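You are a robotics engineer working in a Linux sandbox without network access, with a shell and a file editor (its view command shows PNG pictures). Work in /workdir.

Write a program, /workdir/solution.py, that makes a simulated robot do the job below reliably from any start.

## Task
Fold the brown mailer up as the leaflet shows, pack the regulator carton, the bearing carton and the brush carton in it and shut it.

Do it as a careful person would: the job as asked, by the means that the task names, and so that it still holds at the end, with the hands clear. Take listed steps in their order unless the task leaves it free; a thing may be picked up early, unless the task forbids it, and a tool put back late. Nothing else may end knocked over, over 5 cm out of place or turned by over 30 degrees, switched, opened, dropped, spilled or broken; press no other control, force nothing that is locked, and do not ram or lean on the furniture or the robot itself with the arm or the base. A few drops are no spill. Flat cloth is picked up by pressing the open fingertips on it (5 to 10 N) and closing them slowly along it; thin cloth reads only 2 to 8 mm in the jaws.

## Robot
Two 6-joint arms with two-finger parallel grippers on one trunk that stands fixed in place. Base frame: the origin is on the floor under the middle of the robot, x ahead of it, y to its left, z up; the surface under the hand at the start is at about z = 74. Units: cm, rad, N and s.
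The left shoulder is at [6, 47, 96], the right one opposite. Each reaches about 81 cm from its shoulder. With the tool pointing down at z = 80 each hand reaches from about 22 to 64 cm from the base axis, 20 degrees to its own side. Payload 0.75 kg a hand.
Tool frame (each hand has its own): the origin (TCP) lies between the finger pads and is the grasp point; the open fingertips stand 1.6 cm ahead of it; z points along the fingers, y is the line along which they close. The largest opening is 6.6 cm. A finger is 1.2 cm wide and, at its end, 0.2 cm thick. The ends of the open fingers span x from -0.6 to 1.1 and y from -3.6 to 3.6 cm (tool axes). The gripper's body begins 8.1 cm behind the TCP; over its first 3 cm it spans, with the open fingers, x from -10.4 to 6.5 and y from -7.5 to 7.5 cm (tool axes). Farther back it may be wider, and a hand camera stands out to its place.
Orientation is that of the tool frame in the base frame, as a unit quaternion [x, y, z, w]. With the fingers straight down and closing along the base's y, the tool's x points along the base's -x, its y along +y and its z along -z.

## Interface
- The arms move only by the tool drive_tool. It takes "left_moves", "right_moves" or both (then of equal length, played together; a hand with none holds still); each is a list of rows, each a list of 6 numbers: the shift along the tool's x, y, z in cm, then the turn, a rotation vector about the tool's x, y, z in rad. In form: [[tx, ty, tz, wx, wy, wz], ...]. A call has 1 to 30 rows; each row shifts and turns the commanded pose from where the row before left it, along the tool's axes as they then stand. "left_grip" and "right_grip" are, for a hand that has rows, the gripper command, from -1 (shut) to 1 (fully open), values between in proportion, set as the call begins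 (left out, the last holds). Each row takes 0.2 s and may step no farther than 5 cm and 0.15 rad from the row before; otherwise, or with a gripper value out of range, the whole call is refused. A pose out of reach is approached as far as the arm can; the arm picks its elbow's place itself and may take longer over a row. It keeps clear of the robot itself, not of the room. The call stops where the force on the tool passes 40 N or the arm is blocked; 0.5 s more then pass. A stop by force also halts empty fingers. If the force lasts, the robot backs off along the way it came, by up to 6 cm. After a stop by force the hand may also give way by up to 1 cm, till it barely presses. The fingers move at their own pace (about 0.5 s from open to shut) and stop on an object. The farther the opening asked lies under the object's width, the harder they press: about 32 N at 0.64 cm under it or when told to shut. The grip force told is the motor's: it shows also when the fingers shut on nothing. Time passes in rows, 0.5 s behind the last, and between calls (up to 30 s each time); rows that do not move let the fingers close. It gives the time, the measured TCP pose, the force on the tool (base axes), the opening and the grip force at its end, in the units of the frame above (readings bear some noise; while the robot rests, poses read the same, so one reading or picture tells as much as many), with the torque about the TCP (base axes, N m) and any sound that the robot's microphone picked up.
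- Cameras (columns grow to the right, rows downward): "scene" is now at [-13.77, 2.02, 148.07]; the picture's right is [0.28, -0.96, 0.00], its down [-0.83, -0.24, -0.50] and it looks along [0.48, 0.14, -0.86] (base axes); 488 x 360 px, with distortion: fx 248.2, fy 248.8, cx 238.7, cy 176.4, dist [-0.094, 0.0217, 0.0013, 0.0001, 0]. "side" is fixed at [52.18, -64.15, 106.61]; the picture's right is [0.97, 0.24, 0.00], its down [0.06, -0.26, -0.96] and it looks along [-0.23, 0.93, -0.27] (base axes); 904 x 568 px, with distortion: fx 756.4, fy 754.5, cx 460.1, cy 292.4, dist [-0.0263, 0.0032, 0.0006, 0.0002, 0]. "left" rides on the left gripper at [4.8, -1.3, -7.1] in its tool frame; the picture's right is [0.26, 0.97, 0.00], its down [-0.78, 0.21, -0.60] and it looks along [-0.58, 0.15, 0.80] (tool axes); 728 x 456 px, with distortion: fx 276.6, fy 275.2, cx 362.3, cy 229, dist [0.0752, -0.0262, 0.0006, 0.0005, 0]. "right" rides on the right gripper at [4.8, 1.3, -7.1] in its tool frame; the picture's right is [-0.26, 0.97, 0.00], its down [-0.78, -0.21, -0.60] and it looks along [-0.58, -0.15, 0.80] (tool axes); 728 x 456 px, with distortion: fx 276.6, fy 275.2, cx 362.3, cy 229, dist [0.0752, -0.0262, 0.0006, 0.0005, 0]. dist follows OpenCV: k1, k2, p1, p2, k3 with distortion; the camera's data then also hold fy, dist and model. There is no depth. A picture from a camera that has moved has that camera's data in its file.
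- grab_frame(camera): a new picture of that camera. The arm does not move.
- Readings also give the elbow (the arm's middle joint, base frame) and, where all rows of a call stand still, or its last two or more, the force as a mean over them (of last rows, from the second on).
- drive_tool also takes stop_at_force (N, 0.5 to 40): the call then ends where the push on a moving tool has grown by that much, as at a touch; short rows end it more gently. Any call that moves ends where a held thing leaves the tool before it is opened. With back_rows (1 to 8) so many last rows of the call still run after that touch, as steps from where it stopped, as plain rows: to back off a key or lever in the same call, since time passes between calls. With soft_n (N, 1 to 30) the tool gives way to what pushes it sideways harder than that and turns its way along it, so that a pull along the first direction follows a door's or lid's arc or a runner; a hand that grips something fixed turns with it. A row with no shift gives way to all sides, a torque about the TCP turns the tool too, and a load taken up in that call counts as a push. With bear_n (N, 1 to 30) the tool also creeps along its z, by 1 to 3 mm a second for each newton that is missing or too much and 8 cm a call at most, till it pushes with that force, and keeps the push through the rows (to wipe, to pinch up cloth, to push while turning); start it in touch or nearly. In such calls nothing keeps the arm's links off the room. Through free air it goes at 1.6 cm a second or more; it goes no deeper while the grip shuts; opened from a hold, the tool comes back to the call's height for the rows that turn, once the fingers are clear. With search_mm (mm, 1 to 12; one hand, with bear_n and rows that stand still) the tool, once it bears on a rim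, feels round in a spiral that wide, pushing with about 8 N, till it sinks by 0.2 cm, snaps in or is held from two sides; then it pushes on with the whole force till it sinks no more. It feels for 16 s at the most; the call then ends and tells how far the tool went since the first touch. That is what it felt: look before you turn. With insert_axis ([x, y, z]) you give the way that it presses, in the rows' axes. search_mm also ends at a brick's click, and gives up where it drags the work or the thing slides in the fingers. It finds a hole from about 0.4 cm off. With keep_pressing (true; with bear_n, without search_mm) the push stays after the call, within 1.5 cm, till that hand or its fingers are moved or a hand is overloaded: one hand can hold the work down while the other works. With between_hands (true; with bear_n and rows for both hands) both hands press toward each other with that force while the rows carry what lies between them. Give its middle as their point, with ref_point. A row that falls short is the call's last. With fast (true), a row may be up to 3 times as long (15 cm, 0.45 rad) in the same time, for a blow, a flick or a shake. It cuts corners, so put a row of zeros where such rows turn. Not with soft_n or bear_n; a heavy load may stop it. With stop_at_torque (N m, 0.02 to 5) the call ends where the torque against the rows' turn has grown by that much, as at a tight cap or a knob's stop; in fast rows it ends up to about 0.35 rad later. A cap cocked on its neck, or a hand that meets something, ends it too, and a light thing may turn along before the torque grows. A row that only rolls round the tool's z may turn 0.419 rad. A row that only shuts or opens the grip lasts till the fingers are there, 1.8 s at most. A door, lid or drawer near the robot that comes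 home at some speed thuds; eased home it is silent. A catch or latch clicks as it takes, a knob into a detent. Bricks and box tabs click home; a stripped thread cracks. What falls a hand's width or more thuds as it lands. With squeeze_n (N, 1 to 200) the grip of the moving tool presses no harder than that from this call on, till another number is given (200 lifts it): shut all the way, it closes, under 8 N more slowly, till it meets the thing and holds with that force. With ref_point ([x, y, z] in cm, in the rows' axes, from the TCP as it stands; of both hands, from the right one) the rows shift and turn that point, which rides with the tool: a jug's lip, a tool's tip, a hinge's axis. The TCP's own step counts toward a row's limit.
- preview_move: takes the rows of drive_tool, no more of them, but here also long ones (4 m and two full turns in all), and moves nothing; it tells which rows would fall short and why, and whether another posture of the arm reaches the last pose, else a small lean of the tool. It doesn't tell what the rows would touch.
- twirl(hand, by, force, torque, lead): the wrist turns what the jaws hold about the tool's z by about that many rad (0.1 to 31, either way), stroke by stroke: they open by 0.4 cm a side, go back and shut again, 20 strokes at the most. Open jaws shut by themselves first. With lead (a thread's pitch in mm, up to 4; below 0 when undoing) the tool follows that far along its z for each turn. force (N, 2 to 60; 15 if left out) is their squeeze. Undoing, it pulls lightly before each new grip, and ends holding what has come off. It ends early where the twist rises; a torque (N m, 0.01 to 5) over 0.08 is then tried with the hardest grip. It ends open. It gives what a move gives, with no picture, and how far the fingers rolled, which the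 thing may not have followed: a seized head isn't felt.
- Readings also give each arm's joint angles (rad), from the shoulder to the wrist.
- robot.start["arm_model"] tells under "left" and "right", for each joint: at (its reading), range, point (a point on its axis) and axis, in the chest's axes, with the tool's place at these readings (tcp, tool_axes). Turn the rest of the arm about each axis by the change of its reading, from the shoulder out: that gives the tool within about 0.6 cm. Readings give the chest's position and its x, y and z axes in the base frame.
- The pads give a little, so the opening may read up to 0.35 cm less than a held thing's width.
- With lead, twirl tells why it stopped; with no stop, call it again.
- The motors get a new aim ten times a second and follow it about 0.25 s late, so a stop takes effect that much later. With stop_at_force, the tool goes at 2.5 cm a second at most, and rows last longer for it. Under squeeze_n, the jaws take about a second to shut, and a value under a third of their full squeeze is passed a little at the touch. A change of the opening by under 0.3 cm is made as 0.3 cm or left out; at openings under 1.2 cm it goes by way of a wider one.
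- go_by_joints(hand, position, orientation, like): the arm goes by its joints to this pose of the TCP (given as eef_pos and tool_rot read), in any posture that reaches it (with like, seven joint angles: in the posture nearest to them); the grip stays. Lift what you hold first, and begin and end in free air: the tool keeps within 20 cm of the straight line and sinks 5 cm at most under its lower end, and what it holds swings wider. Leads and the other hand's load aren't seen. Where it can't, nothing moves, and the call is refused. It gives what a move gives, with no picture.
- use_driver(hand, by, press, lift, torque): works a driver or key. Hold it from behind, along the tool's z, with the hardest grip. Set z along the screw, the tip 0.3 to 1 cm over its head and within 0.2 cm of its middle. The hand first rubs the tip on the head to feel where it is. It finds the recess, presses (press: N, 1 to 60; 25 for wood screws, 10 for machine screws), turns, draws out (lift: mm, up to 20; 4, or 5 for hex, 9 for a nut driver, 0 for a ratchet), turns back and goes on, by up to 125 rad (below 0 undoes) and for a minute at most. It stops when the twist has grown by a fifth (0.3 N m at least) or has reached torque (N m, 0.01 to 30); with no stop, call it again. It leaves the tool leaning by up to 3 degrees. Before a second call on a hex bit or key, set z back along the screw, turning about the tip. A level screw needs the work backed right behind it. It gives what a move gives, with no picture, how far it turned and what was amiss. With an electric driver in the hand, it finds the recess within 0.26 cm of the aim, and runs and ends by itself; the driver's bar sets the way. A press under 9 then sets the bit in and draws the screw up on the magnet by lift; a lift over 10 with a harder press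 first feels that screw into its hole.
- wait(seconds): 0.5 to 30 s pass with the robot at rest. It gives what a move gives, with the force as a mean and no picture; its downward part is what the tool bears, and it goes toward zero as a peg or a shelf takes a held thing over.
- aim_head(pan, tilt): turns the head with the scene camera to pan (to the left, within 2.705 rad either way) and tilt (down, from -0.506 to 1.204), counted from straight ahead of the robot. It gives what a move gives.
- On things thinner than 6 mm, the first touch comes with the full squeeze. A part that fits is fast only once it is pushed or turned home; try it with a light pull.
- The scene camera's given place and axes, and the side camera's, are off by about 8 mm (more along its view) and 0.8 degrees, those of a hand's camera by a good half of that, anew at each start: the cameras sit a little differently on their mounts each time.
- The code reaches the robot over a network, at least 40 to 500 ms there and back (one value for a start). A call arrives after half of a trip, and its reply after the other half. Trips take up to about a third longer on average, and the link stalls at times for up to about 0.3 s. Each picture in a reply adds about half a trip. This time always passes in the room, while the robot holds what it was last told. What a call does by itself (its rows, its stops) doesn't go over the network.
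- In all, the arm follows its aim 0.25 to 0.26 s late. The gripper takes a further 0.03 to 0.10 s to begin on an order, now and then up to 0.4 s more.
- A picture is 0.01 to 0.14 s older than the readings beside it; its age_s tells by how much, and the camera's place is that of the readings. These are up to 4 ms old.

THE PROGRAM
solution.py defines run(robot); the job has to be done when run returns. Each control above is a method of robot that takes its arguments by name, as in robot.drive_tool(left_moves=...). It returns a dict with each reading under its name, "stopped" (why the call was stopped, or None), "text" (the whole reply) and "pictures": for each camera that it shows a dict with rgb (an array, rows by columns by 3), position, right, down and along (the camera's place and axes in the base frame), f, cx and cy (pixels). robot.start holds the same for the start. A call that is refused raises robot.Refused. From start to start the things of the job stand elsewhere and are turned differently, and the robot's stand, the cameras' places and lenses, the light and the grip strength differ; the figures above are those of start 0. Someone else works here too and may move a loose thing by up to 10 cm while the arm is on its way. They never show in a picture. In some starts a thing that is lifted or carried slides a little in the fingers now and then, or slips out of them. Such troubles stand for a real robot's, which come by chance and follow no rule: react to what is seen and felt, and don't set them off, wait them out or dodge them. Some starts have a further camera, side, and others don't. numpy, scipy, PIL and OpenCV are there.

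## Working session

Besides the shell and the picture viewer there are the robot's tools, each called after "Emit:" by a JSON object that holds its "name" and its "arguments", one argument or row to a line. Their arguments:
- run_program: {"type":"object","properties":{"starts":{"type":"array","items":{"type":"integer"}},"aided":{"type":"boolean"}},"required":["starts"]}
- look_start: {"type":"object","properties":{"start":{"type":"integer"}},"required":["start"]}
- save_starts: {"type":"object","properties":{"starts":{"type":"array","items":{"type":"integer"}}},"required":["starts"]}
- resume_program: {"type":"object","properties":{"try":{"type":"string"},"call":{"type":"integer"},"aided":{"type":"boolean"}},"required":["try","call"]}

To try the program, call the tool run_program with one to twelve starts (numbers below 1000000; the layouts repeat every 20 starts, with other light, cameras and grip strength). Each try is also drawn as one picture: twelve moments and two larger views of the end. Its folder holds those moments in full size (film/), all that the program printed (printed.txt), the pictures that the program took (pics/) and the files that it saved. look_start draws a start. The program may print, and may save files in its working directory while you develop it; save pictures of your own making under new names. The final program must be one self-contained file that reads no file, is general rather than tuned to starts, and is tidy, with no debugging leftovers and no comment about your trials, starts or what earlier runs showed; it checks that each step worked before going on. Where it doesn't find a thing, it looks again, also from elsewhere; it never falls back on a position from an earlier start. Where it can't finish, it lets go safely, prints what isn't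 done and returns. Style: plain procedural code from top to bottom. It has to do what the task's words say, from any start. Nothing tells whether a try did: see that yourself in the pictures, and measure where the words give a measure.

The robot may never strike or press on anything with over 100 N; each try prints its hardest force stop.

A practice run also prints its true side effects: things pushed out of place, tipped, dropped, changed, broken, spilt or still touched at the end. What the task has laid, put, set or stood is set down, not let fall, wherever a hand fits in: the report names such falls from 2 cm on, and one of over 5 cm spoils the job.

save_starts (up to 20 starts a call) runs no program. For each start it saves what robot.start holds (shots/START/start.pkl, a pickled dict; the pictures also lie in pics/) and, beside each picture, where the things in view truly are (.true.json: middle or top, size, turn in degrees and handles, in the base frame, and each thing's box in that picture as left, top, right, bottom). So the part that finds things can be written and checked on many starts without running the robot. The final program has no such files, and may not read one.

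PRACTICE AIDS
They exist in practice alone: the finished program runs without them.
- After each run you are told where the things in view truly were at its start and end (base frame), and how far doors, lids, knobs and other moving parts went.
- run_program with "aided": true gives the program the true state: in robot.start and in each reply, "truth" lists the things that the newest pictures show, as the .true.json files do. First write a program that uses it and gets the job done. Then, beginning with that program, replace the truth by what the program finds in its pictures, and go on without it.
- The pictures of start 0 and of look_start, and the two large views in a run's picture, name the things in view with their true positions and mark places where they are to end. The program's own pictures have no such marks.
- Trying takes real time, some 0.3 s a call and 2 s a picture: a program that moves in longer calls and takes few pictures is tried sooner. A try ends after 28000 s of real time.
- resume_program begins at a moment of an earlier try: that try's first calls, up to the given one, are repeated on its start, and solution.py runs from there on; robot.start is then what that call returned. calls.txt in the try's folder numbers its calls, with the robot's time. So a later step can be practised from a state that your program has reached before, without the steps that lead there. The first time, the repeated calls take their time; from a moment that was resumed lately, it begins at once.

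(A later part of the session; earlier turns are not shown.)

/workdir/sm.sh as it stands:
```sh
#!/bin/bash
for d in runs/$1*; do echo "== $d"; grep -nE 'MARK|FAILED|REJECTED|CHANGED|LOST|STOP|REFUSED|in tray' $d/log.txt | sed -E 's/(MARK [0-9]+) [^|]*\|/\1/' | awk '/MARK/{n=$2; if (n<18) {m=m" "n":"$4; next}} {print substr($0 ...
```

```bash
cd /workdir && ./sm.sh 071 | cut -c1-220
```

```text
== runs/071_start10
44:40 rock:1290 r [20.3 -1.3 0.3] e [-0. 0. 0.1] F [3 -1 8] w 6.21 @35.4,1.4,74.2 -92/0 stopped in row 1 (right hand): the force on the tool passed its limit at 40 N (the readings are from after the stop); the commande S
388: view 49 in tray regulator 15.23 
415: view 54 in tray bearing 10.54 
439: view 58 in tray brush 5.49 
518:MARK 18 call 494 t 983.9 @34.3,2.2,74.1 -88/0 fw=89 bw=91 row=90 low=90 rfe=90 rbe=90 lfe=90 lbe=90 rwt=93 riw=87 liw=99 lwt=80 llw=89 l=92 tf=88 rlw=89 
marks 1:25 2:29 3:98 4:124 5:169 6:185 7:205 8:217 9:237 10:296 11:339 12:350 13:373 14:399 15:422 16:434 17:462
== runs/071_start13
387: view 52 in tray regulator 14.33 
410: view 56 in tray bearing 9.81 
434: view 60 in tray brush 4.73 
512:MARK 18 call 489 t 1008.0 @33.2,2.3,74.1 -89/0 fw=89 lfe=90 low=90 riw=99 rfe=90 bw=91 row=90 lwt=80 rwt=80 liw=99 lbe=90 llw=89 l=92 tf=88 rlw=91 rbe=90 
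marks 1:26 2:30 3:112 4:138 5:185 6:200 7:220 8:232 9:252 10:293 11:338 12:349 13:374 14:395 15:418 16:430 17:458
== runs/071_start14
363: view 46 in tray regulator 16.61 
392: view 51 in tray bearing 9.88 
432: view 58 in tray brush 4.36 
511:MARK 18 call 491 t 1074.4 @33.4,1.5,74.1 -88/0 rfe=90 riw=99 rwt=80 low=90 lbe=90 row=90 bw=90 fw=89 lwt=80 lfe=90 liw=100 llw=89 l=92 rbe=90 tf=88 rlw=90 
marks 1:25 2:47 3:77 4:103 5:165 6:181 7:200 8:212 9:232 10:273 11:317 12:328 13:352 14:380 15:419 16:431 17:459
== runs/071_start17
381: view 48 in tray regulator 19.03 
407: view 52 in tray bearing 9.97 
435: view 57 in tray brush 7.5 
508:496 press_lid:1987 r [-0.3 -3.2 9.9] e [-0.3 1.9 3.1] F [2 -1 2] w 6.58 STOP
514: doubts glance:865 [1.1, -3.0, 13.0, 12.2] CHANGED {'lid': 50, 'tuck': 60}
545:531 press_lid:1987 r [-0.2 -4.2 8.9] e [-0.2 0.9 2.1] F [3 -2 2] w 6.58 STOP
560:FAILED [('shut_lid', 2009), ('take_tuck', 1868)] Stuck('the tuck flap cannot be taken from the side')
marks 1:25 2:70 3:100 4:126 5:184 6:200 7:220 8:232 9:252 10:294 11:338 12:349 13:374 14:399 15:428 16:440 17:468
== runs/071_start18
453: view 53 in tray regulator 15.67 
479: view 57 in tray bearing 9.72 
505: view 61 in tray brush 6.0 
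583: doubts glance:865 [0.6, -4.2, 10.8, 17.5] CHANGED {'lid': 35, 'tuck': 55}
621:MARK 18 call 599 t 1160.8 @37.3,1.7,74.1 -93/0 llw=89 riw=88 rwt=92 row=90 rfe=90 lbe=90 l=92 tf=88 rbe=90 bw=90 low=90 lwt=83 liw=96 lfe=90 fw=89 rlw=89 
marks 1:26 2:87 3:153 4:179 5:237 6:252 7:271 8:283 9:303 10:363 11:407 12:418 13:442 14:467 15:492 16:504 17:532
== runs/071_start7
380: view 48 in tray regulator 18.13 
403: view 52 in tray bearing 10.63 
430: view 56 in tray brush 6.14 
510:MARK 18 call 498 t 1085.2 @36.3,2.1,74.1 -90/0 bw=90 rbe=90 row=90 fw=89 rwt=80 rfe=90 l=92 lbe=90 low=90 rlw=89 riw=99 llw=90 lwt=80 liw=100 lfe=90 tf=88 
marks 1:26 2:71 3:101 4:127 5:185 6:200 7:220 8:232 9:252 10:294 11:338 12:349 13:377 14:399 15:425 16:437 17:465
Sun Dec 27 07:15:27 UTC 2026
```

```bash
cd /workdir && sed -n '355,380p;436,562p' runs/071_start17/log.txt | cut -c1-210
```

```text
346 glance:863 r [21. -2.8 15.1] e [0. -0.3 0.1] F [-2 3 -1] w 6.61 
 view 44 glance:865 right wrong=1.0 [36.12 1.29 -89.83] lid=2.0 err [0.12 -0.31 0.17] 
348 glance:863 l [-21. -2.7 14.6] e [0. -0.2 -0.4] F [1 0 2] w 6.61 
 view 45 glance:865 left wrong=0.0 [36.14 1.9 -89.41] lid=1.9 err [0.14 0.3 0.59] 
 doubts glance:865 [-12.6]
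MARK 12 bring the tray to the packing place | call 349 t 743.3 @36.0,1.6,74.1 -90/0 bw=89 riw=100 rwt=80 lbe=90 rfe=90 row=90 low=90 lwt=80 rbe=90 liw=99 lfe=90 fw=90 tf=11 rlw=3 
350 travel:816 l [-31. -5.9 22.1] e [0.2 -0.1 0.1] F [0 0 -2] w 6.61 
352 travel:816 r [25.3 16.1 8.9] e [-0.2 0.1 0.3] F [1 -3 1] w 6.61 
 view 46 approach:1060 right regulator 0.75 [50.63 -21.95 134.15] true ([50.4, -22.0, 75.0], 134.0)
 pick regulator hand=right lean=0 mount=-1 tilt=0 None
354 lower_onto:1083 r [25.5 15.8 4.1] e [0. 0.2 -0.1] F [0 1 1] w 6.61 
355 lower_onto:1083 r [25.5 15.7 2.7] e [0.1 0.1 0.] F [-1 0 1] w 6.61 
 view 47 lower_onto:1084 right regulator 0.57 [50.62 -21.98 134.21] true ([50.4, -22.0, 75.0], 134.0)
357 lower_onto:1088 r [25.5 15.6 1.6] e [0. 0. 0.] F [0 1 1] w 6.61 
358 lower_onto:1088 r [25.4 15.6 0.6] e [-0. -0. -0.1] F [0 1 1] w 6.61 
359 pick:1096 r [25.4 15.5 0.5] e [-0.1 -0.1 -0.1] F [1 -1 5] w 5.12 
360 pick:1098 r [25.4 15.3 4.7] e [-0. -0.3 -0.5] F [-1 3 -4] w 5.12 reg[50.1, -22.1, 79.3]134/1 
362 travel:816 r [19.1 -2.9 4.8] e [0.1 0.1 0.2] F [-1 0 1] w 5.12 reg[35.0, -17.9, 79.4]1/7 
363 put:1110 r [-2.7 -1.4 8.3] e [0.3 0.1 0.1] F [6 -3 -1] w 5.12 reg[36.5, 3.9, 83.0]0/6 
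364 put:1115 r [-2.8 -1.5 6.5] e [0.2 0. -0.5] F [4 -2 1] w 5.12 reg[36.4, 4.0, 81.2]1/6 
365 put:1115 r [-3.2 -1.5 4.4] e [-0.2 0. 0.] F [-1 0 1] w 5.12 reg[36.4, 4.5, 79.1]0/7 
366 put:1115 r [-3.1 -1.6 2.5] e [-0.1 -0.1 0.1] F [0 1 1] w 5.12 reg[36.3, 4.3, 77.1]1/7 
367 put:1115 r [-2.8 -1.8 1.3] e [0.2 -0.3 -0.2] F [4 -2 0] w 5.12 reg[36.1, 4.1, 76.0]1/7 
368 put:1115 r [-3. -1.6 1.] e [0. -0.1 0.2] F [4 -4 3] w 5.12 reg[36.3, 4.2, 75.6]0/7 
369 put:1123 r [-3.1 -1.4 2.4] e [-0.1 0.1 -0.5] F [-1 -1 -3] w 5.82 
370 put:1125 r [-3.2 -1.3 7.8] e [-0.2 0.2 -0.5] F [-1 0 -2] w 5.82 
426 pack:1239 l [-18.6 -3. 6.1] e [0.4 -0. 0.2] F [1 1 1] w 4.2 
427 glance:863 l [-21.1 -2.8 15.2] e [-0.1 -0.3 0.2] F [2 3 -1] w 6.61 
 view 58 glance:865 left wrong=0.7 [36.15 2. -88.86] lid=1.9 err [0.15 0.4 1.14] 
MARK 15 pack the brush carton | call 428 t 895.8 @36.0,1.6,74.1 -90/0 bw=89 riw=100 rwt=80 lbe=90 rfe=90 row=90 low=90 lwt=80 rbe=90 liw=99 lfe=90 fw=90 tf=11 rlw=3 
429 travel:816 r [20.9 -2.3 15.1] e [-0.1 0.2 0.1] F [1 -2 0] w 6.61 
430 glance:863 r [20.7 -2.2 15.2] e [-0.3 0.3 0.2] F [0 -2 1] w 6.61 
 view 59 glance:865 right wrong=1.0 [36.17 1.34 -90.02] lid=1.9 tuck=15.0 err [0.17 -0.26 -0.02] 
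432 travel:816 l [-21. -2.2 15.1] e [-0. 0.3 0.1] F [-2 -3 0] w 6.61 
433 glance:863 l [-21. -2.2 15.1] e [-0. 0.3 0.1] F [-1 -3 0] w 6.61 
 view 60 glance:865 left wrong=0.4 [36.06 1.92 -90.08] lid=2.2 tuck=15.0 err [0.06 0.32 -0.08] 
435 beside_lid:1856 l [-23.9 1.7 21.] e [0.1 -0.3 0.] F [0 -1 -3] w 6.61 
436 take_tuck:1863 l [-15.9 4.4 21.] e [0.1 0.1 -0.1] F [0 -1 1] w 6.61 
437 take_tuck:1865 l [-4.4 4.2 20.7] e [0.1 -0.1 -0.4] F [-2 -3 2] w 6.61 
438 take_tuck:1866 l [-4.3 4.3 20.7] e [0.2 0. -0.3] F [-1 -2 0] w 0.17 l=4 tf=13 
439 crease_tuck:1894 l [-4.4 2.8 16.7] e [0.1 -0. 0.3] F [-2 -4 9] w 0.17 @35.8,1.7,74.2 -91/0 bea[35.1, 5.8, 77.2]178/0 llw=-18 tf=118 
440 crease_tuck:1894 l [-4.4 3.2 20.] e [0.1 -0.2 -0.3] F [2 -1 2] w 0.17 llw=-5 tf=43 
MARK 16 fold the tuck flap | call 440 t 922.8 @35.8,1.7,74.2 -91/0 bw=90 riw=100 rwt=80 lbe=90 rfe=90 row=90 low=90 l=3 llw=-5 lwt=80 rbe=90 liw=99 lfe=90 fw=90 tf=43 rlw=3 
441 fold_wings:1924 r [22.1 1.6 18.7] e [0.1 -0.4 -0.3] F [0 -2 1] w 6.61 
442 fold_wing:1908 r [19.4 11.7 13.8] e [-0. 0.4 0.3] F [0 -4 2] w 6.61 
443 fold_wing:1909 r [12. 10.9 13.4] e [0. -0.1 -0.1] F [1 -3 4] w 6.61 
444 fold_wing:1910 r [6.1 5.2 13.2] e [0.4 0.5 -0.3] F [4 -2 3] w 6.61 reg[36.0, 4.7, 75.3]-1/0 l=1 rlw=118 
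445 fold_wing:1912 r [5.9 4.3 12.7] e [0.5 0.4 -0.8] F [0 4 -3] w 4.9 
446 fold_wing:1912 r [4.9 4.5 13.2] e [0.3 0.4 -0.3] F [4 -3 2] w 3.92 rlw=134 
447 fold_wing:1912 r [4.1 4.6 13.2] e [0.2 0.3 -0.3] F [4 -3 2] w 3.02 @35.9,2.0,74.2 -90/0 rlw=147 
448 fold_wing:1913 r [3.2 5.4 13.] e [0. 0.1 -0.5] F [3 -2 2] w 1.01 bea[35.3, 6.2, 77.1]179/0 bru[36.4, -1.0, 75.1]-179/0 tf=46 rlw=170 
449 fold_wing:1914 r [9.2 4.3 13.1] e [0. -0.1 -0.4] F [-1 4 -3] w 6.61 rlw=91 
450 fold_wing:1915 r [19.1 5.1 13.1] e [0.1 -0.1 -0.4] F [-1 3 -4] w 6.61 
 doubts 61 fold_wing:1917 [-10.5, -9.6]
452 beside_lid:1856 r [24. 2.1 21.2] e [0. 0.1 0.2] F [-1 2 -1] w 6.61 
453 take_tuck:1863 r [16.1 3.3 20.3] e [0.1 -0.1 0.] F [-1 0 1] w 6.61 @36.0,2.2,74.2 -91/0 
454 take_tuck:1865 r [4.5 3.5 20.] e [-0. 0.2 -0.2] F [3 -4 2] w 6.61 
455 take_tuck:1866 r [4.4 3.8 20.] e [-0.1 0.4 -0.2] F [2 0 0] w 0.17 @36.1,2.1,74.2 -90/0 
456 leave_tuck:1873 l [-17.1 3.5 20.3] e [-0.1 0.1 0.1] F [1 3 -2] w 3.98 
457 fold_wings:1928 r [4.4 3.8 19.9] e [0. 0. -0.1] F [0 1 6] w 0.17 @36.0,2.1,74.1 -91/0 
459 fold_wing:1908 l [-19.4 11.5 13.8] e [0.1 0.1 0.3] F [1 -3 2] w 6.58 
460 fold_wing:1909 l [-12.1 11.1 13.6] e [-0.2 0.2 0.1] F [0 -2 2] w 6.58 
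461 fold_wing:1910 l [-6.1 5.1 13.3] e [-0.3 0.4 -0.2] F [-3 -2 2] w 6.58 llw=117 
462 fold_wing:1912 l [-5.9 4.4 12.8] e [-0.5 0.4 -0.7] F [0 2 -3] w 4.87 llw=119 
463 fold_wing:1912 l [-4.9 4.5 13.2] e [-0.3 0.5 -0.3] F [-3 -2 2] w 3.89 llw=134 
464 fold_wing:1912 l [-4.2 4.7 13.2] e [-0.2 0.3 -0.3] F [-3 -3 2] w 3.0 llw=146 
465 fold_wing:1913 l [-3.3 5.2 13.3] e [-0.1 -0.1 -0.2] F [-2 -3 2] w 1.01 @35.8,2.2,74.2 -90/0 llw=172 
466 fold_wing:1914 l [-9.3 4.3 13.1] e [-0.1 -0.2 -0.4] F [2 3 -4] w 6.61 llw=89 
467 fold_wing:1915 l [-19. 5. 13.3] e [0.1 -0.2 -0.2] F [0 2 -4] w 6.61 
 doubts 62 fold_wing:1917 [-8.2, -9.1]
MARK 17 fold the wings | call 468 t 983.4 @35.8,2.2,74.1 -90/0 bw=91 riw=100 rwt=80 lbe=90 rfe=90 row=90 low=90 llw=89 lwt=80 rbe=90 liw=99 lfe=90 fw=90 tf=47 rlw=91 
469 dip_lid:1935 r [4.5 -7.1 10.] e [0. 0.1 -0.2] F [4 -2 4] w 0.17 l=66 
470 dip_lid:1935 r [4.4 -3.3 16.6] e [-0.1 -0.4 -0.6] F [0 -1 0] w 0.17 l=34 tf=44 
471 leave_tuck:1873 r [16.8 -3.4 17.3] e [-0.2 -0.5 0.1] F [-2 2 -3] w 3.98 
472 beside_lid:1856 r [24.2 2.2 21.1] e [0.2 0.2 0.1] F [0 1 -3] w 6.58 tf=46 
473 hold_rim:1945 l [-18.3 -0.9 12.9] e [-0.3 0.1 -0.1] F [1 3 -2] w 0.0 
474 hold_rim:1946 l [-10.4 -0.8 9.1] e [0.1 0.2 0.1] F [-1 -3 2] w 0.0 
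475 hold_rim:1946 l [-8.5 -0.8 8.4] e [-0.1 0.3 0.2] F [-2 -3 2] w 0.0 
476 hold_rim:1946 l [-8.3 -0.7 8.2] e [-0. 0.6 0.3] F [-3 -2 4] w 0.0 
477 hold_rim:1947 l [-8. -0.6 8.2] e [0.3 0.7 0.9] F [-3 -2 14] w 0.0 llw=94 
478 hold_rim:1948 l [-7.9 -1. 8.] e [0.1 -0.5 -0.2] F [1 1 9] w 0.0 llw=97 lwt=89 liw=91 
479 tuck_in:1971 r [14.1 -3. 22.] e [0.1 0. -0.] F [2 -2 0] w 3.98 
480 tuck_in:1972 r [0.2 -0.7 20.] e [0.2 0.2 -0.2] F [5 -4 -1] w 3.98 
481 tuck_in:1973 r [-0. -1.3 18.1] e [-0. -0. -0.1] F [-1 1 2] w 3.98 
482 tuck_in:1973 r [0. -1.6 17.] e [0. 0. -0.2] F [-1 0 2] w 3.98 tf=50 
483 tuck_in:1973 r [-0.1 -1.9 16.] e [-0. -0.2 -0.1] F [0 1 2] w 3.98 tf=61 
484 tuck_in:1973 r [-0.1 -2. 14.8] e [-0.1 -0.4 -0.] F [0 -1 3] w 4.0 l=38 tf=78 
485 tuck_in:1973 r [-0.1 -1.7 13.6] e [-0.2 -0.4 -0.] F [1 -2 4] w 4.03 l=41 tf=97 
486 tuck_in:1973 r [-0.2 -1.6 12.7] e [-0.3 -0.4 0.2] F [1 -2 4] w 4.03 l=46 tf=106 
487 tuck_in:1973 r [-0.2 -1.8 11.5] e [-0.5 -0.5 -0.] F [-5 1 1] w 4.09 l=52 llw=100 tf=115 
489 tuck_in:1973 r [-0.2 -2.4 10.7] e [-0.6 -0.8 0.1] F [-3 -2 6] w 3.86 l=60 llw=103 
489 tuck_in:1973 r [-0.2 -2.4 10.7] e [-0.6 -0.8 0.1] F [-3 -2 6] w 3.86 
490 tuck_in:1973 r [-0.1 -2.7 9.9] e [-0.7 -0.8 0.4] F [-6 -1 4] w 3.84 l=65 llw=106 
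491 tuck_in:1973 r [-0.2 -2.8 9.5] e [-0.8 -0.5 1.4] F [4 -4 14] w 4.0 
492 tuck_in:1975 r [-0.2 -2.9 10.2] e [-0.2 0.3 0.7] F [6 -3 6] w 3.86 tf=106 
493 press_lid:1985 r [0.1 -3.6 10.2] e [0.1 1. 0.6] F [3 0 4] w 6.61 
494 press_lid:1986 r [-0.3 -3.3 9.9] e [-0.3 1.8 2.8] F [9 -3 25] w 6.55 
496 press_lid:1987 l [-7.8 -1.2 7.9] e [0.2 -0.6 -0.2] F [5 3 9] w 0.0 
496 press_lid:1987 r [-0.3 -3.2 9.9] e [-0.3 1.9 3.1] F [2 -1 2] w 6.58 STOP
497 press_lid:1988 r [-0.2 -3.3 14.2] e [0.1 -0. -0.7] F [-1 0 -1] w 6.55 bea[35.2, 5.8, 77.2]-180/0 llw=104 
498 shut_lid:2001 l [-8.1 -1.4 12.4] e [-0.3 -0.3 -0.6] F [-1 1 -4] w 0.0 @35.8,2.1,74.1 -91/0 l=38 llw=97 tf=72 
499 shut_lid:2003 l [-20.9 -2.5 14.9] e [0.1 -0. -0.1] F [1 3 -2] w 6.61 llw=89 
500 glance:863 r [20.5 -2.8 15.1] e [-0.5 -0.3 0.1] F [-3 2 0] w 6.55 @35.8,2.1,74.1 -90/0 
 view 63 glance:865 right wrong=11.3 [35.86 1.94 -89.69] lid=89.5 tuck=90.0 err [0.06 -0.16 0.31] 
 doubts glance:865 [1.1, -3.0, 13.0, 12.2] CHANGED {'lid': 50, 'tuck': 60}
 view 64 glance:865 right wrong=0.6 [35.86 1.92 -89.65] lid=39.3 tuck=70.9 err [0.06 -0.18 0.35] 
502 beside_lid:1856 r [24.2 2. 21.3] e [0.2 -0. 0.3] F [0 2 -2] w 6.55 tf=66 
503 take_tuck:1863 r [16. -4.1 14.5] e [-0. 0.1 0.1] F [-1 2 1] w 6.55 
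504 take_tuck:1865 r [4.6 -3.9 14.2] e [0.1 0.3 -0.2] F [2 -2 3] w 6.55 rlw=129 
505 take_tuck:1866 r [4.2 -4.3 14.2] e [-0.3 -0. -0.2] F [1 -1 2] w 0.17 @36.1,2.3,74.1 -90/0 tf=72 rlw=91 
506 dip_lid:1935 r [4.4 -1.9 18.] e [-0.1 -0.5 -0.3] F [1 -1 0] w 0.17 @36.1,2.1,74.5 -90/3 bea[35.8, 5.7, 77.5]-178/3 l=31 tf=44 
507 leave_tuck:1873 r [16.9 -1.8 18.2] e [-0.1 -0.4 -0.1] F [-1 2 -3] w 3.98 @36.1,2.1,74.1 -90/0 bea[35.6, 5.7, 77.1]-178/0 
508 beside_lid:1856 r [24.2 2.1 21.1] e [0.2 0.1 0.1] F [-1 1 -2] w 6.58 tf=52 
509 hold_rim:1945 l [-17.8 -1. 13.3] e [0.2 0. 0.3] F [1 1 1] w 0.0 
510 hold_rim:1946 l [-10.8 -0.8 8.8] e [-0.3 0.2 -0.2] F [-2 -2 1] w 0.0 
511 hold_rim:1946 l [-8.4 -0.8 8.4] e [-0.2 0.4 -0.1] F [-1 -1 2] w 0.0 
512 hold_rim:1946 l [-8.3 -0.8 8.2] e [-0.2 0.5 0.1] F [-1 -1 1] w 0.0 
513 hold_rim:1947 l [-7.8 -0.7 8.] e [0.3 0.6 0.5] F [0 0 8] w 0.0 llw=95 
514 hold_rim:1948 l [-7.8 -0.7 8.] e [0. -0. -0.] F [0 0 14] w 0.0 
515 tuck_in:1971 r [14.1 -3. 21.8] e [0.1 0. -0.2] F [3 -3 -1] w 3.98 
516 tuck_in:1972 r [0. -0.9 20.] e [0. -0. -0.1] F [5 -3 -2] w 3.98 
517 tuck_in:1973 r [-0.1 -1.2 18.] e [-0.1 0.1 -0.2] F [0 1 2] w 3.98 
518 tuck_in:1973 r [0. -1.7 16.8] e [-0.1 0.1 -0.4] F [-5 3 1] w 3.98 tf=59 
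519 tuck_in:1973 r [0. -1.9 16.1] e [-0. -0.1 -0.3] F [-1 1 2] w 3.98 l=36 
520 tuck_in:1973 r [-0.1 -1.9 15.1] e [-0.1 -0.1 0.1] F [0 0 3] w 4.0 l=39 tf=72 
521 tuck_in:1973 r [-0.2 -1.9 13.6] e [-0.3 -0.4 0.1] F [0 -1 4] w 4.03 l=45 llw=97 tf=86 
522 tuck_in:1973 r [-0.2 -1.8 12.7] e [-0.5 -0.6 0.2] F [0 -2 4] w 4.03 l=49 tf=97 
523 tuck_in:1973 r [-0.2 -1.8 11.4] e [-0.7 -0.7 -0.1] F [-4 0 1] w 4.0 l=56 llw=99 tf=107 
524 tuck_in:1973 r [-0.2 -2.2 10.8] e [-0.8 -0.7 0.1] F [-3 0 1] w 4.09 l=61 llw=101 
525 tuck_in:1973 r [0. -2.6 9.5] e [-0.8 -0.7 -0.] F [-6 0 1] w 3.95 l=68 llw=107 tf=110 
526 tuck_in:1973 r [0.1 -2.9 8.8] e [-0.7 -0.5 0.3] F [-1 -3 5] w 3.95 bea[35.8, 5.0, 77.1]-178/0 l=72 llw=114 
527 tuck_in:1975 r [-0.1 -2.8 9.6] e [-0.1 0.4 0.1] F [5 -2 2] w 3.89 llw=110 tf=102 
528 press_lid:1985 r [-0.1 -3.9 9.9] e [-0.1 0.8 0.3] F [3 0 1] w 6.61 l=70 
529 press_lid:1986 r [-0.2 -4.1 8.8] e [-0.2 1. 1.7] F [10 -4 25] w 6.52 bea[36.1, 3.3, 77.1]-180/0 l=78 llw=144 lwt=95 liw=85 tf=99 
531 press_lid:1987 l [-7.8 -0.7 7.9] e [0. -0. -0.1] F [6 7 7] w 0.0 @36.1,2.2,74.1 -89/0 
531 press_lid:1987 r [-0.2 -4.2 8.9] e [-0.2 0.9 2.1] F [3 -2 2] w 6.58 STOP
532 press_lid:1988 r [0. -4.1 13.3] e [0.2 0. -0.6] F [-1 0 -2] w 6.61 l=74 llw=118 tf=102 
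533 shut_lid:2001 l [-8.2 -0.8 12.4] e [-0.3 -0. -0.5] F [1 1 -3] w 0.0 l=66 llw=90 tf=104 
534 shut_lid:2003 l [-21. -2.8 14.7] e [0. -0.3 -0.3] F [1 3 -2] w 6.61 
535 glance:863 r [20.8 -2.6 15.4] e [-0.2 -0.1 0.4] F [-2 4 -2] w 6.61 
 view 65 glance:865 right wrong=0.0 [36.29 1.86 -88.6] lid=68.9 tuck=100.1 err [0.09 -0.14 0.4] 
 doubts glance:865 [-3.1, -11.7, -10.4, -12.9]
537 beside_lid:1856 r [24. 1.9 21.3] e [-0. -0.1 0.3] F [0 -3 -1] w 6.61 
538 take_tuck:1863 r [15.8 -5.1 7.8] e [-0.2 0.1 -0.1] F [0 0 1] w 6.61 
539 take_tuck:1865 r [4.5 -5. 7.6] e [-0. 0.2 -0.3] F [2 -2 3] w 6.58 @36.6,6.3,74.1 -92/0 reg[36.7, 8.5, 75.3]-1/0 bea[36.5, 7.0, 77.1]178/0 bru[36.8, 2.7, 75.1]-179/0 
540 take_tuck:1866 r [4.3 -5. 7.5] e [-0.2 0.1 -0.3] F [0 0 1] w 0.0 
541 take_tuck:1865 r [3.7 -5. 7.7] e [0. 0.1 -0.2] F [3 -3 2] w 6.58 @37.1,7.1,74.2 -90/0 reg[37.1, 9.3, 75.3]1/0 bea[36.9, 7.8, 77.2]180/0 bru[37.3, 3.5, 75.1]-178/0 
542 take_tuck:1866 r [3.6 -5.1 7.8] e [-0.1 0.1 -0.1] F [1 -1 1] w 0.0 
543 take_tuck:1865 r [2.9 -5.3 7.9] e [-0.1 -0.1 0.1] F [3 -2 2] w 6.58 @37.7,8.0,74.1 -89/0 reg[37.6, 10.1, 75.3]1/0 bea[37.5, 8.6, 77.1]-179/0 bru[38.0, 4.3, 75.1]-177/0 
544 take_tuck:1866 r [2.9 -5.2 7.8] e [-0.1 -0. -0.1] F [0 -2 1] w 0.0 
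FAILED [('shut_lid', 2009), ('take_tuck', 1868)] Stuck('the tuck flap cannot be taken from the side')
545 let_go:2040 l [-21.2 -3. 14.9] e [-0. -0.1 0.1] F [1 3 -2] w 6.61 
546 let_go:2041 l [-21.2 -3. 18.3] e [0. 0.1 0.4] F [0 1 -2] w 6.61 
```

```bash
cd /workdir && sed -n '553,621p' runs/071_start18/log.txt | cut -c1-190
```

```text
535 leave_tuck:1873 r [16.6 -3.1 16.9] e [-0.4 -0.1 -0.3] F [0 3 -3] w 3.98 
536 beside_lid:1856 r [24.2 2.3 21.1] e [0.2 0.3 0.1] F [-1 1 -2] w 6.58 tf=45 
537 hold_rim:1945 l [-18.3 -1.2 12.8] e [-0.3 -0.2 -0.2] F [0 3 -2] w 0.0 
538 hold_rim:1946 l [-10.5 -0.7 8.9] e [-0. 0.3 -0.1] F [-2 -1 1] w 0.0 
539 hold_rim:1946 l [-8.4 -0.9 8.3] e [-0.1 0.4 -0.] F [-2 -2 1] w 0.0 
540 hold_rim:1946 l [-8.3 -0.9 8.] e [-0.1 0.4 0.] F [-1 -3 1] w 0.0 llw=92 
541 hold_rim:1947 l [-8. -1.1 7.7] e [0.3 0.2 0.2] F [-1 -1 5] w 0.0 llw=96 
542 hold_rim:1948 l [-7.9 -1.1 7.7] e [0. -0. -0.] F [0 0 14] w 0.0 
543 tuck_in:1971 r [14.1 -3.2 21.9] e [0.1 -0.2 -0.1] F [2 -2 0] w 3.98 lwt=82 liw=97 
544 tuck_in:1972 r [0. -0.6 20.1] e [0. 0.2 -0.1] F [5 -4 0] w 3.98 
545 tuck_in:1973 r [-0.1 -1.3 17.9] e [-0.1 0. -0.2] F [-1 0 2] w 3.98 
546 tuck_in:1973 r [0.1 -1.6 16.9] e [0.1 0.1 -0.3] F [-1 1 2] w 3.98 tf=50 
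547 tuck_in:1973 r [0.1 -1.8 16.2] e [0.1 0. -0.1] F [0 0 2] w 3.99 tf=58 
548 tuck_in:1973 r [-0.1 -1.9 14.9] e [0.1 -0.1 0.1] F [0 -1 2] w 4.0 l=39 tf=74 
549 tuck_in:1973 r [-0.2 -1.7 13.5] e [-0.1 -0.2 0.] F [1 -1 4] w 4.02 l=43 tf=92 
550 tuck_in:1973 r [-0.2 -1.9 12.6] e [-0.3 -0.5 0.1] F [2 -3 5] w 4.05 llw=99 l=50 tf=96 
551 tuck_in:1973 r [-0.3 -1.9 11.6] e [-0.5 -0.7 -0.] F [-2 -1 3] w 4.07 l=55 tf=105 
552 tuck_in:1973 r [-0.2 -2.3 10.7] e [-0.7 -0.9 -0.] F [-6 0 1] w 4.06 llw=103 l=62 
553 tuck_in:1973 r [-0.1 -2.5 10.] e [-0.7 -0.7 0.4] F [-5 -1 4] w 4.05 @36.1,2.5,74.1 -88/0 llw=106 l=65 tf=108 
554 tuck_in:1973 r [-0.2 -2.4 9.5] e [-0.9 -0. 1.3] F [4 -4 16] w 4.16 tf=115 
556 tuck_in:1975 r [-0.2 -2.7 10.2] e [-0.2 0.5 0.8] F [1 0 3] w 3.93 tf=106 
556 tuck_in:1975 r [-0.2 -2.7 10.2] e [-0.2 0.5 0.8] F [1 0 3] w 3.93 
557 press_lid:1985 r [-0.1 -3.5 10.4] e [-0.1 1.1 0.8] F [2 2 4] w 6.59 
558 press_lid:1986 r [-0.4 -3.2 10.1] e [-0.4 1.9 3.] F [8 0 28] w 6.59 
559 press_lid:1987 r [-0.5 -3.2 10.] e [-0.5 1.9 3.1] F [12 -4 36] w 6.59 
560 press_lid:1988 r [-0.2 -3. 14.5] e [0.2 0.2 -0.5] F [-1 1 -2] w 6.59 @36.1,2.5,74.1 -89/0 bea[36.0, 6.4, 77.1]-173/0 l=62 
561 shut_lid:2001 l [-7.9 -0.4 13.9] e [-0. 0.7 1.3] F [0 0 -4] w 0.0 @36.4,2.2,74.2 -91/0 reg[36.8, 4.8, 75.3]0/0 bea[36.6, 6.1, 77.1]-176/0 llw=114 l=38 tf=67 
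562 shut_lid:2003 l [-20.8 -2.5 15.5] e [0.2 0. 0.5] F [1 3 -1] w 6.59 @36.8,2.0,74.1 -95/0 reg[37.4, 4.6, 75.3]-5/0 bea[37.2, 5.9, 77.1]-180/0 llw=89 tf=63 
563 glance:863 r [20.7 -2.7 14.9] e [-0.3 -0.2 -0.1] F [-2 3 -1] w 6.59 @36.8,1.8,74.1 -94/0 bru[35.1, -1.3, 75.1]177/0 
 view 67 glance:865 right wrong=10.1 [36.67 1.3 -94.6] lid=89.7 tuck=90.0 err [-0.13 -0.5 -0.6] 
 doubts glance:865 [0.6, -4.2, 10.8, 17.5] CHANGED {'lid': 35, 'tuck': 55}
 view 68 glance:865 right wrong=3.9 [36.69 1.29 -94.63] lid=39.6 tuck=66.7 err [-0.11 -0.51 -0.63] 
565 beside_lid:1856 r [24. 1.9 21.4] e [-0. -0.1 0.4] F [0 -1 -2] w 6.59 
566 take_tuck:1863 r [16.1 -4.2 14.5] e [0.1 0.2 -0.1] F [0 1 2] w 6.59 
567 take_tuck:1865 r [4.4 -4.4 14.5] e [-0.1 -0. -0.1] F [2 -2 2] w 6.59 @36.8,1.9,74.1 -95/0 rlw=120 
568 take_tuck:1866 r [4.2 -4.5 14.5] e [-0.3 -0.1 -0.1] F [3 -2 3] w 0.18 @36.9,1.9,74.2 -94/0 tf=67 rlw=88 
569 dip_lid:1935 r [4.3 -2.1 17.8] e [-0.2 -0.6 -0.5] F [0 -2 0] w 0.2 @37.0,1.8,74.6 -94/5 reg[37.5, 4.5, 75.8]-3/5 bea[37.6, 5.7, 77.6]-178/5 bru[35.4, -1.3, 75.7]177/5 l=34 tf=42 
570 leave_tuck:1873 r [17. -1.7 18.] e [-0. -0.3 -0.3] F [-2 3 -3] w 3.99 @37.0,1.8,74.1 -94/0 reg[37.4, 4.5, 75.3]-3/0 bea[37.3, 5.7, 77.1]-178/0 bru[35.3, -1.3, 75.1]177/0 tf=50 
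571 beside_lid:1856 r [24. 2.3 21.3] e [0. 0.3 0.3] F [0 0 -2] w 6.59 l=31 
572 hold_rim:1945 l [-17.9 -0.7 13.1] e [0.1 0.3 0.1] F [0 1 2] w 0.0 
573 hold_rim:1946 l [-10.6 -0.7 9.2] e [-0.1 0.3 0.2] F [-2 -2 1] w 0.0 
574 hold_rim:1946 l [-8.4 -0.8 8.3] e [-0. 0.4 0.1] F [-1 -4 2] w 0.0 
575 hold_rim:1946 l [-8.2 -0.9 7.9] e [0. 0.5 0.] F [-1 0 1] w 0.0 llw=91 
576 hold_rim:1947 l [-8.2 -0.9 7.8] e [0.1 0.5 0.5] F [-1 -1 10] w 0.0 
577 hold_rim:1948 l [-8.2 -1. 7.8] e [0. -0.1 -0.] F [-2 -1 14] w 0.0 
578 tuck_in:1971 r [14.2 -3.1 21.7] e [0.2 -0.1 -0.3] F [3 -2 -2] w 3.99 
579 tuck_in:1972 r [0.1 -0.9 20.1] e [0.1 -0. -0.1] F [5 -3 -2] w 3.99 
580 tuck_in:1973 r [-0. -1.2 18.1] e [-0. 0.1 -0.] F [-1 0 2] w 3.99 
581 tuck_in:1973 r [0. -1.7 17.] e [-0. 0.1 -0.1] F [0 0 2] w 3.99 tf=54 
582 tuck_in:1973 r [-0.1 -1.8 16.1] e [-0.1 -0.1 -0.] F [0 0 2] w 3.99 l=36 tf=61 
583 tuck_in:1973 r [-0.1 -1.9 14.7] e [-0.1 -0.2 0.] F [0 0 2] w 4.0 l=40 tf=73 
584 tuck_in:1973 r [-0. -1.9 13.4] e [-0.2 -0.4 -0.1] F [0 -2 3] w 4.02 l=46 tf=86 
585 tuck_in:1973 r [-0.1 -1.8 12.7] e [-0.3 -0.6 0.1] F [1 -2 3] w 4.03 l=49 tf=96 
586 tuck_in:1973 r [-0.1 -1.8 11.7] e [-0.4 -0.7 0.1] F [-1 -1 5] w 4.06 llw=93 l=55 tf=103 
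587 tuck_in:1973 r [-0.1 -2.3 10.5] e [-0.5 -0.8 -0.1] F [-4 0 1] w 4.07 l=63 tf=105 
588 tuck_in:1973 r [-0.1 -2.7 9.5] e [-0.5 -0.9 -0.2] F [-4 0 0] w 4.02 llw=96 l=70 
590 tuck_in:1973 r [0.1 -2.9 8.7] e [-0.4 -0.6 0.2] F [0 -2 2] w 4.0 @37.2,1.7,74.1 -93/0 llw=92 l=74 tf=101 
590 tuck_in:1973 r [0.1 -2.9 8.7] e [-0.4 -0.6 0.2] F [0 -2 2] w 4.0 
591 tuck_in:1975 r [0. -3. 9.6] e [0. 0.2 0.2] F [4 -2 1] w 3.99 bru[35.7, -1.5, 75.1]178/0 
592 press_lid:1985 r [-0.1 -4.4 9.8] e [-0.1 0.3 0.2] F [4 -2 0] w 6.59 
593 press_lid:1986 r [0.1 -4.9 7.2] e [0.1 0.2 0.2] F [2 -1 8] w 6.57 llw=89 l=92 tf=88 
594 press_lid:1987 r [0.1 -4.8 7.2] e [0.1 0.3 0.4] F [7 -4 23] w 6.52 
595 press_lid:1988 r [0.1 -4.7 11.8] e [0. 0.2 -0.4] F [-1 0 -3] w 6.59 
596 shut_lid:2001 l [-8.3 -0.3 14.5] e [-0.1 0.7 1.6] F [0 0 -2] w 0.0 
597 shut_lid:2003 l [-20.9 -2. 15.5] e [0.1 0.5 0.5] F [1 3 -2] w 6.59 
598 glance:863 r [21. -2.7 15.1] e [0. -0.2 0.1] F [-2 3 -1] w 6.59 
 view 69 glance:865 right wrong=0.3 [37.16 1.12 -92.68] lid=88.5 tuck=87.0 err [-0.14 -0.58 0.32] 
 doubts glance:865 [-3.3, -20.4, -18.1, -10.4]
MARK 18 shut the lid | call 599 t 1160.8 @37.3,1.7,74.1 -93/0 llw=89 riw=88 rwt=92 row=90 rfe=90 lbe=90 l=92 tf=88 rbe=90 bw=90 low=90 lwt=83 liw=96 lfe=90 fw=89 rlw=89 
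```

```bash
cd /workdir && for d in runs/069* runs/070* runs/071*; do grep -q hold_rim $d/log.txt || continue; echo "== $d"; awk '/MARK 15/{f=1} f&&/view .* glance.* (left|right) wrong/&&c<2{print substr($0,1,120); c++} /MARK 17/{print substr($0,1,70)} /hold_rim/{n++; if(n>=4&&n<=6) print substr($0,1,130)} /tuck_in|press_lid/{if (match($0,/llw=[0-9]+/)) w=w" "substr($0,RSTART+4,RLENGTH-4)} END{print "llw:" w}' $d/log.txt; done
```

```text
== runs/069_start4
 view 50 glance:853 right wrong=1.0 [35.75 1.65 -87.91] lid=1.3 tuck=14.2 err [-0.45 -0.45 0.09] 
 view 51 glance:853 left wrong=0.6 [35.86 2.23 -87.06] lid=0.7 tuck=14.2 err [-0.34 0.13 0.94] 
MARK 17 fold the wings | call 457 t 1148.8 @36.0,2.0,74.1 -87/0 rfe=90
465 hold_rim:1867 l [-8.2 -0.9 8.1] e [0. 0.1 0.] F [-3 -3 1] w 0.0 
466 hold_rim:1868 l [-8.1 -0.5 8.] e [0.2 0.6 0.5] F [-4 -2 13] w 0.0 
467 hold_rim:1869 l [-8.1 -0.5 8.] e [-0. -0. -0.] F [-2 -1 15] w 0.0 
llw:
== runs/069_start9
 view 70 glance:853 right wrong=0.8 [33.01 1.12 -88.89] lid=3.6 tuck=15.0 err [-0.59 -0.38 0.11] 
 view 71 glance:853 left wrong=0.6 [32.89 1.97 -89.94] lid=3.6 tuck=15.0 err [-0.71 0.47 -0.94] 
MARK 17 fold the wings | call 481 t 1025.7 @33.3,1.7,74.1 -90/0 bw=90 
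489 hold_rim:1867 l [-8.3 -0.8 8.1] e [-0.1 0.3 0.1] F [-1 -2 1] w 0.0 
490 hold_rim:1868 l [-8.2 -0.9 7.9] e [0. 0.3 0.5] F [-11 -7 16] w 0.0 
491 hold_rim:1869 l [-8.2 -0.9 7.9] e [-0. -0. -0.] F [-2 0 16] w 0.0 
llw:
== runs/070_start0
MARK 17 fold the wings | call 505 t 995.9 @34.9,1.4,74.2 -87/0 rfe=90 
513 hold_rim:1911 l [-8.2 -0.9 8.] e [-0. 0.2 -0.] F [-2 -2 1] w 0.0 hardest press of base, trunk or arm so far: 36 N
514 hold_rim:1912 l [-8.1 -1. 7.6] e [0. 0.2 0.1] F [-7 -4 11] w 0.0 bru[32.8, 7.8, 77.3]-176/65 hardest press of base, trunk or a
515 hold_rim:1913 l [-8.4 -1. 7.1] e [-0.2 -0. -0.4] F [-3 0 10] w 0.0 hardest press of base, trunk or arm so far: 36 N
 view 76 glance:853 right wrong=11.7 [35.29 1.04 -84.55] lid=90.1 tuck=86.8 err [-0.41 -0.26 0.45] 
 view 77 glance:853 right wrong=3.6 [35.31 1.06 -84.59] lid=41.0 tuck=55.0 err [-0.39 -0.24 0.41] 
llw: 94 91 93 96 99 102 130 95
== runs/070_start21
 view 62 glance:853 right wrong=2.7 [32.6 2.05 -88.97] lid=3.6 tuck=15.0 err [-0.7 -0.25 0.03] 
 view 63 glance:853 left wrong=0.3 [32.58 2.88 -89.74] lid=3.3 tuck=15.0 err [-0.72 0.58 -0.74] 
MARK 17 fold the wings | call 524 t 1092.0 @32.9,2.5,74.1 -90/0 tf=49 
532 hold_rim:1911 l [-8.3 -0.9 8.] e [0. 0.2 0.] F [-1 -2 2] w 0.0 
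533 hold_rim:1912 l [-8.2 -0.9 7.5] e [0.1 0.2 0.1] F [-4 -3 8] w 0.0 
534 hold_rim:1913 l [-8.5 -1. 7.] e [-0.3 -0.1 -0.5] F [-3 0 6] w 0.0 
llw:
== runs/070_start3
 view 62 glance:853 left wrong=0.2 [33.07 1.8 -92.6] lid=3.2 tuck=8.6 err [0.07 0.7 -2.6] 
MARK 17 fold the wings | call 466 t 950.6 @32.4,1.3,74.1 -93/0 rfe=90 
474 hold_rim:1911 l [-8.3 -0.9 8.1] e [0. 0.4 -0.1] F [-2 -1 1] w 0.0 
475 hold_rim:1912 l [-8.2 -1.1 7.4] e [0.1 0.2 -0.1] F [-2 -2 4] w 0.0 
476 hold_rim:1913 l [-8.5 -1.1 7.] e [-0.3 -0.1 -0.4] F [-5 0 12] w 0.0 
 view 65 glance:853 right wrong=0.1 [33.55 0.9 -90.04] lid=88.3 tuck=88.3 err [0.35 -0.2 0.96] 
llw:
== runs/070_start5
 view 66 glance:853 right wrong=6.9 [37.36 1.01 -94.14] lid=0.4 tuck=15.0 err [-0.14 -0.09 -0.14] 
 view 67 glance:853 left wrong=3.7 [37.59 1.58 -94.13] lid=0.7 tuck=15.0 err [0.09 0.48 -0.13] 
MARK 17 fold the wings | call 511 t 1245.3 @37.3,1.1,74.1 -94/0 bw=90 
519 hold_rim:1911 l [-8.4 -0.9 8.] e [-0.1 0.4 0.3] F [-2 -4 3] w 0.0 
520 hold_rim:1912 l [-8.4 -0.8 7.6] e [-0.1 0.4 0.5] F [-6 -5 12] w 0.0 
521 hold_rim:1913 l [-8.7 -0.9 7.2] e [-0.3 -0.1 -0.4] F [-2 -1 9] w 0.0 
llw:
== runs/070_start6
 view 57 glance:853 right wrong=2.9 [35.75 1.28 -87.63] lid=2.2 tuck=15.0 err [0.65 -0.12 0.37] 
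 view 58 glance:853 left wrong=0.7 [36.08 1.82 -85.82] lid=2.2 tuck=15.0 err [0.98 0.42 2.18] 
MARK 17 fold the wings | call 481 t 977.2 @35.1,1.3,74.1 -86/0 rlw=89 
489 hold_rim:1911 l [-8.2 -1. 8.] e [-0. 0.1 0.1] F [-1 -2 2] w 0.0 
490 hold_rim:1912 l [-8. -0.6 7.9] e [0.2 0.5 0.5] F [-5 -3 11] w 0.0 
491 hold_rim:1913 l [-8.1 -0.6 7.8] e [-0. -0. -0.] F [-5 -1 18] w 0.0 
llw:
== runs/070_start8
 view 58 glance:853 right wrong=1.6 [32.83 1.79 -89.81] lid=2.2 tuck=15.0 err [0.03 -0.31 0.19] 
 view 59 glance:853 left wrong=0.9 [32.78 2.55 -89.8] lid=3.4 tuck=15.0 err [-0.02 0.45 0.2] 
MARK 17 fold the wings | call 476 t 972.2 @32.7,2.1,74.1 -90/0 rfe=90 
484 hold_rim:1911 l [-8.3 -0.9 8.] e [-0. 0.5 0.1] F [-1 -2 2] w 0.0 
485 hold_rim:1912 l [-8.1 -0.7 7.9] e [0.2 0.6 0.6] F [-2 -1 11] w 0.0 
486 hold_rim:1913 l [-8.1 -0.7 7.9] e [0. 0. -0.] F [-3 0 15] w 0.0 
llw:
== runs/071_start10
 view 60 glance:865 right wrong=0.0 [33.69 1.27 -90.18] lid=3.4 tuck=15.0 err [-0.31 -0.73 -1.18] 
 view 61 glance:865 left wrong=0.1 [33.61 1.94 -90.33] lid=3.4 tuck=15.0 err [-0.39 -0.06 -1.33] 
MARK 17 fold the wings | call 462 t 932.4 @34.0,2.1,74.1 -89/0 fw=90 b
470 hold_rim:1946 l [-8.3 -0.9 8.] e [-0.1 0.2 0.1] F [-3 -3 3] w 0.0 
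471 hold_rim:1947 l [-8.2 -0.9 8.] e [-0. 0.3 0.7] F [-13 -7 19] w 0.0 
472 hold_rim:1948 l [-8.2 -0.9 8.] e [-0. -0. 0.] F [-1 0 15] w 0.0 
llw:
== runs/071_start13
 view 62 glance:865 right wrong=0.0 [33.12 1.01 -89.41] lid=2.1 tuck=15.0 err [0.02 -0.99 -0.41] 
 view 63 glance:865 left wrong=0.2 [33.05 1.94 -90.] lid=2.1 tuck=15.0 err [-0.05 -0.06 -1.] 
MARK 17 fold the wings | call 458 t 955.6 @32.9,2.5,74.1 -89/0 fw=90 l
466 hold_rim:1946 l [-8.3 -0.9 8.2] e [-0.1 0.4 0.2] F [-3 -3 3] w 0.0 
467 hold_rim:1947 l [-8.2 -0.9 8.1] e [-0. 0.4 0.7] F [-12 -7 19] w 0.0 
468 hold_rim:1948 l [-8.3 -0.9 8.1] e [-0. -0. 0.] F [-2 0 14] w 0.0 
llw:
== runs/071_start14
 view 60 glance:865 right wrong=2.3 [33.31 1.04 -89.74] lid=2.8 tuck=15.0 err [-0.09 -0.36 0.26] 
 view 61 glance:865 left wrong=0.4 [33.33 1.78 -89.56] lid=2.5 tuck=15.0 err [-0.07 0.38 0.44] 
MARK 17 fold the wings | call 459 t 1016.6 @33.1,1.5,74.1 -90/0 rfe=90
467 hold_rim:1946 l [-8.3 -1. 8.] e [0.1 0.3 -0.] F [-2 -2 2] w 0.0 
468 hold_rim:1947 l [-8.1 -0.8 7.9] e [0.2 0.4 0.4] F [-5 -1 13] w 0.0 
469 hold_rim:1948 l [-8.1 -0.8 7.8] e [-0. 0. -0.] F [-2 0 16] w 0.0 
llw:
== runs/071_start17
 view 59 glance:865 right wrong=1.0 [36.17 1.34 -90.02] lid=1.9 tuck=15.0 err [0.17 -0.26 -0.02] 
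 view 60 glance:865 left wrong=0.4 [36.06 1.92 -90.08] lid=2.2 tuck=15.0 err [0.06 0.32 -0.08] 
MARK 17 fold the wings | call 468 t 983.4 @35.8,2.2,74.1 -90/0 bw=91 r
476 hold_rim:1946 l [-8.3 -0.7 8.2] e [-0. 0.6 0.3] F [-3 -2 4] w 0.0 
477 hold_rim:1947 l [-8. -0.6 8.2] e [0.3 0.7 0.9] F [-3 -2 14] w 0.0 llw=94 
478 hold_rim:1948 l [-7.9 -1. 8.] e [0.1 -0.5 -0.2] F [1 1 9] w 0.0 llw=97 lwt=89 liw=91 
llw: 100 103 106 104 97 99 101 107 114 110 144 118
== runs/071_start18
 view 63 glance:865 right wrong=3.2 [35.86 0.82 -90.22] lid=3.8 tuck=12.9 err [0.06 -0.68 -0.22] 
 view 64 glance:865 left wrong=0.4 [35.95 1.63 -90.27] lid=3.3 tuck=12.9 err [0.15 0.13 -0.27] 
MARK 17 fold the wings | call 532 t 1048.7 @35.6,2.1,74.1 -89/0 llw=89
540 hold_rim:1946 l [-8.3 -0.9 8.] e [-0.1 0.4 0.] F [-1 -3 1] w 0.0 llw=92 
541 hold_rim:1947 l [-8. -1.1 7.7] e [0.3 0.2 0.2] F [-1 -1 5] w 0.0 llw=96 
542 hold_rim:1948 l [-7.9 -1.1 7.7] e [0. -0. -0.] F [0 0 14] w 0.0 
llw: 99 103 106 93 96 92 89
== runs/071_start7
 view 58 glance:865 right wrong=1.3 [36.02 1.29 -89.5] lid=2.2 tuck=15.0 err [-0.48 -0.51 0.5] 
 view 59 glance:865 left wrong=0.3 [35.82 1.86 -89.9] lid=1.9 tuck=15.0 err [-0.68 0.06 0.1] 
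MARK 17 fold the wings | call 465 t 1030.0 @36.0,2.2,74.1 -91/0 bw=90 
473 hold_rim:1946 l [-8.4 -0.9 8.] e [-0.1 0.2 -0.1] F [-1 -2 2] w 0.0 
474 hold_rim:1947 l [-8.2 -0.9 8.] e [0. 0.3 0.4] F [-11 -7 16] w 0.0 
475 hold_rim:1948 l [-8.3 -0.9 8.] e [-0. -0. 0.] F [-2 0 17] w 0.0 
llw:
```

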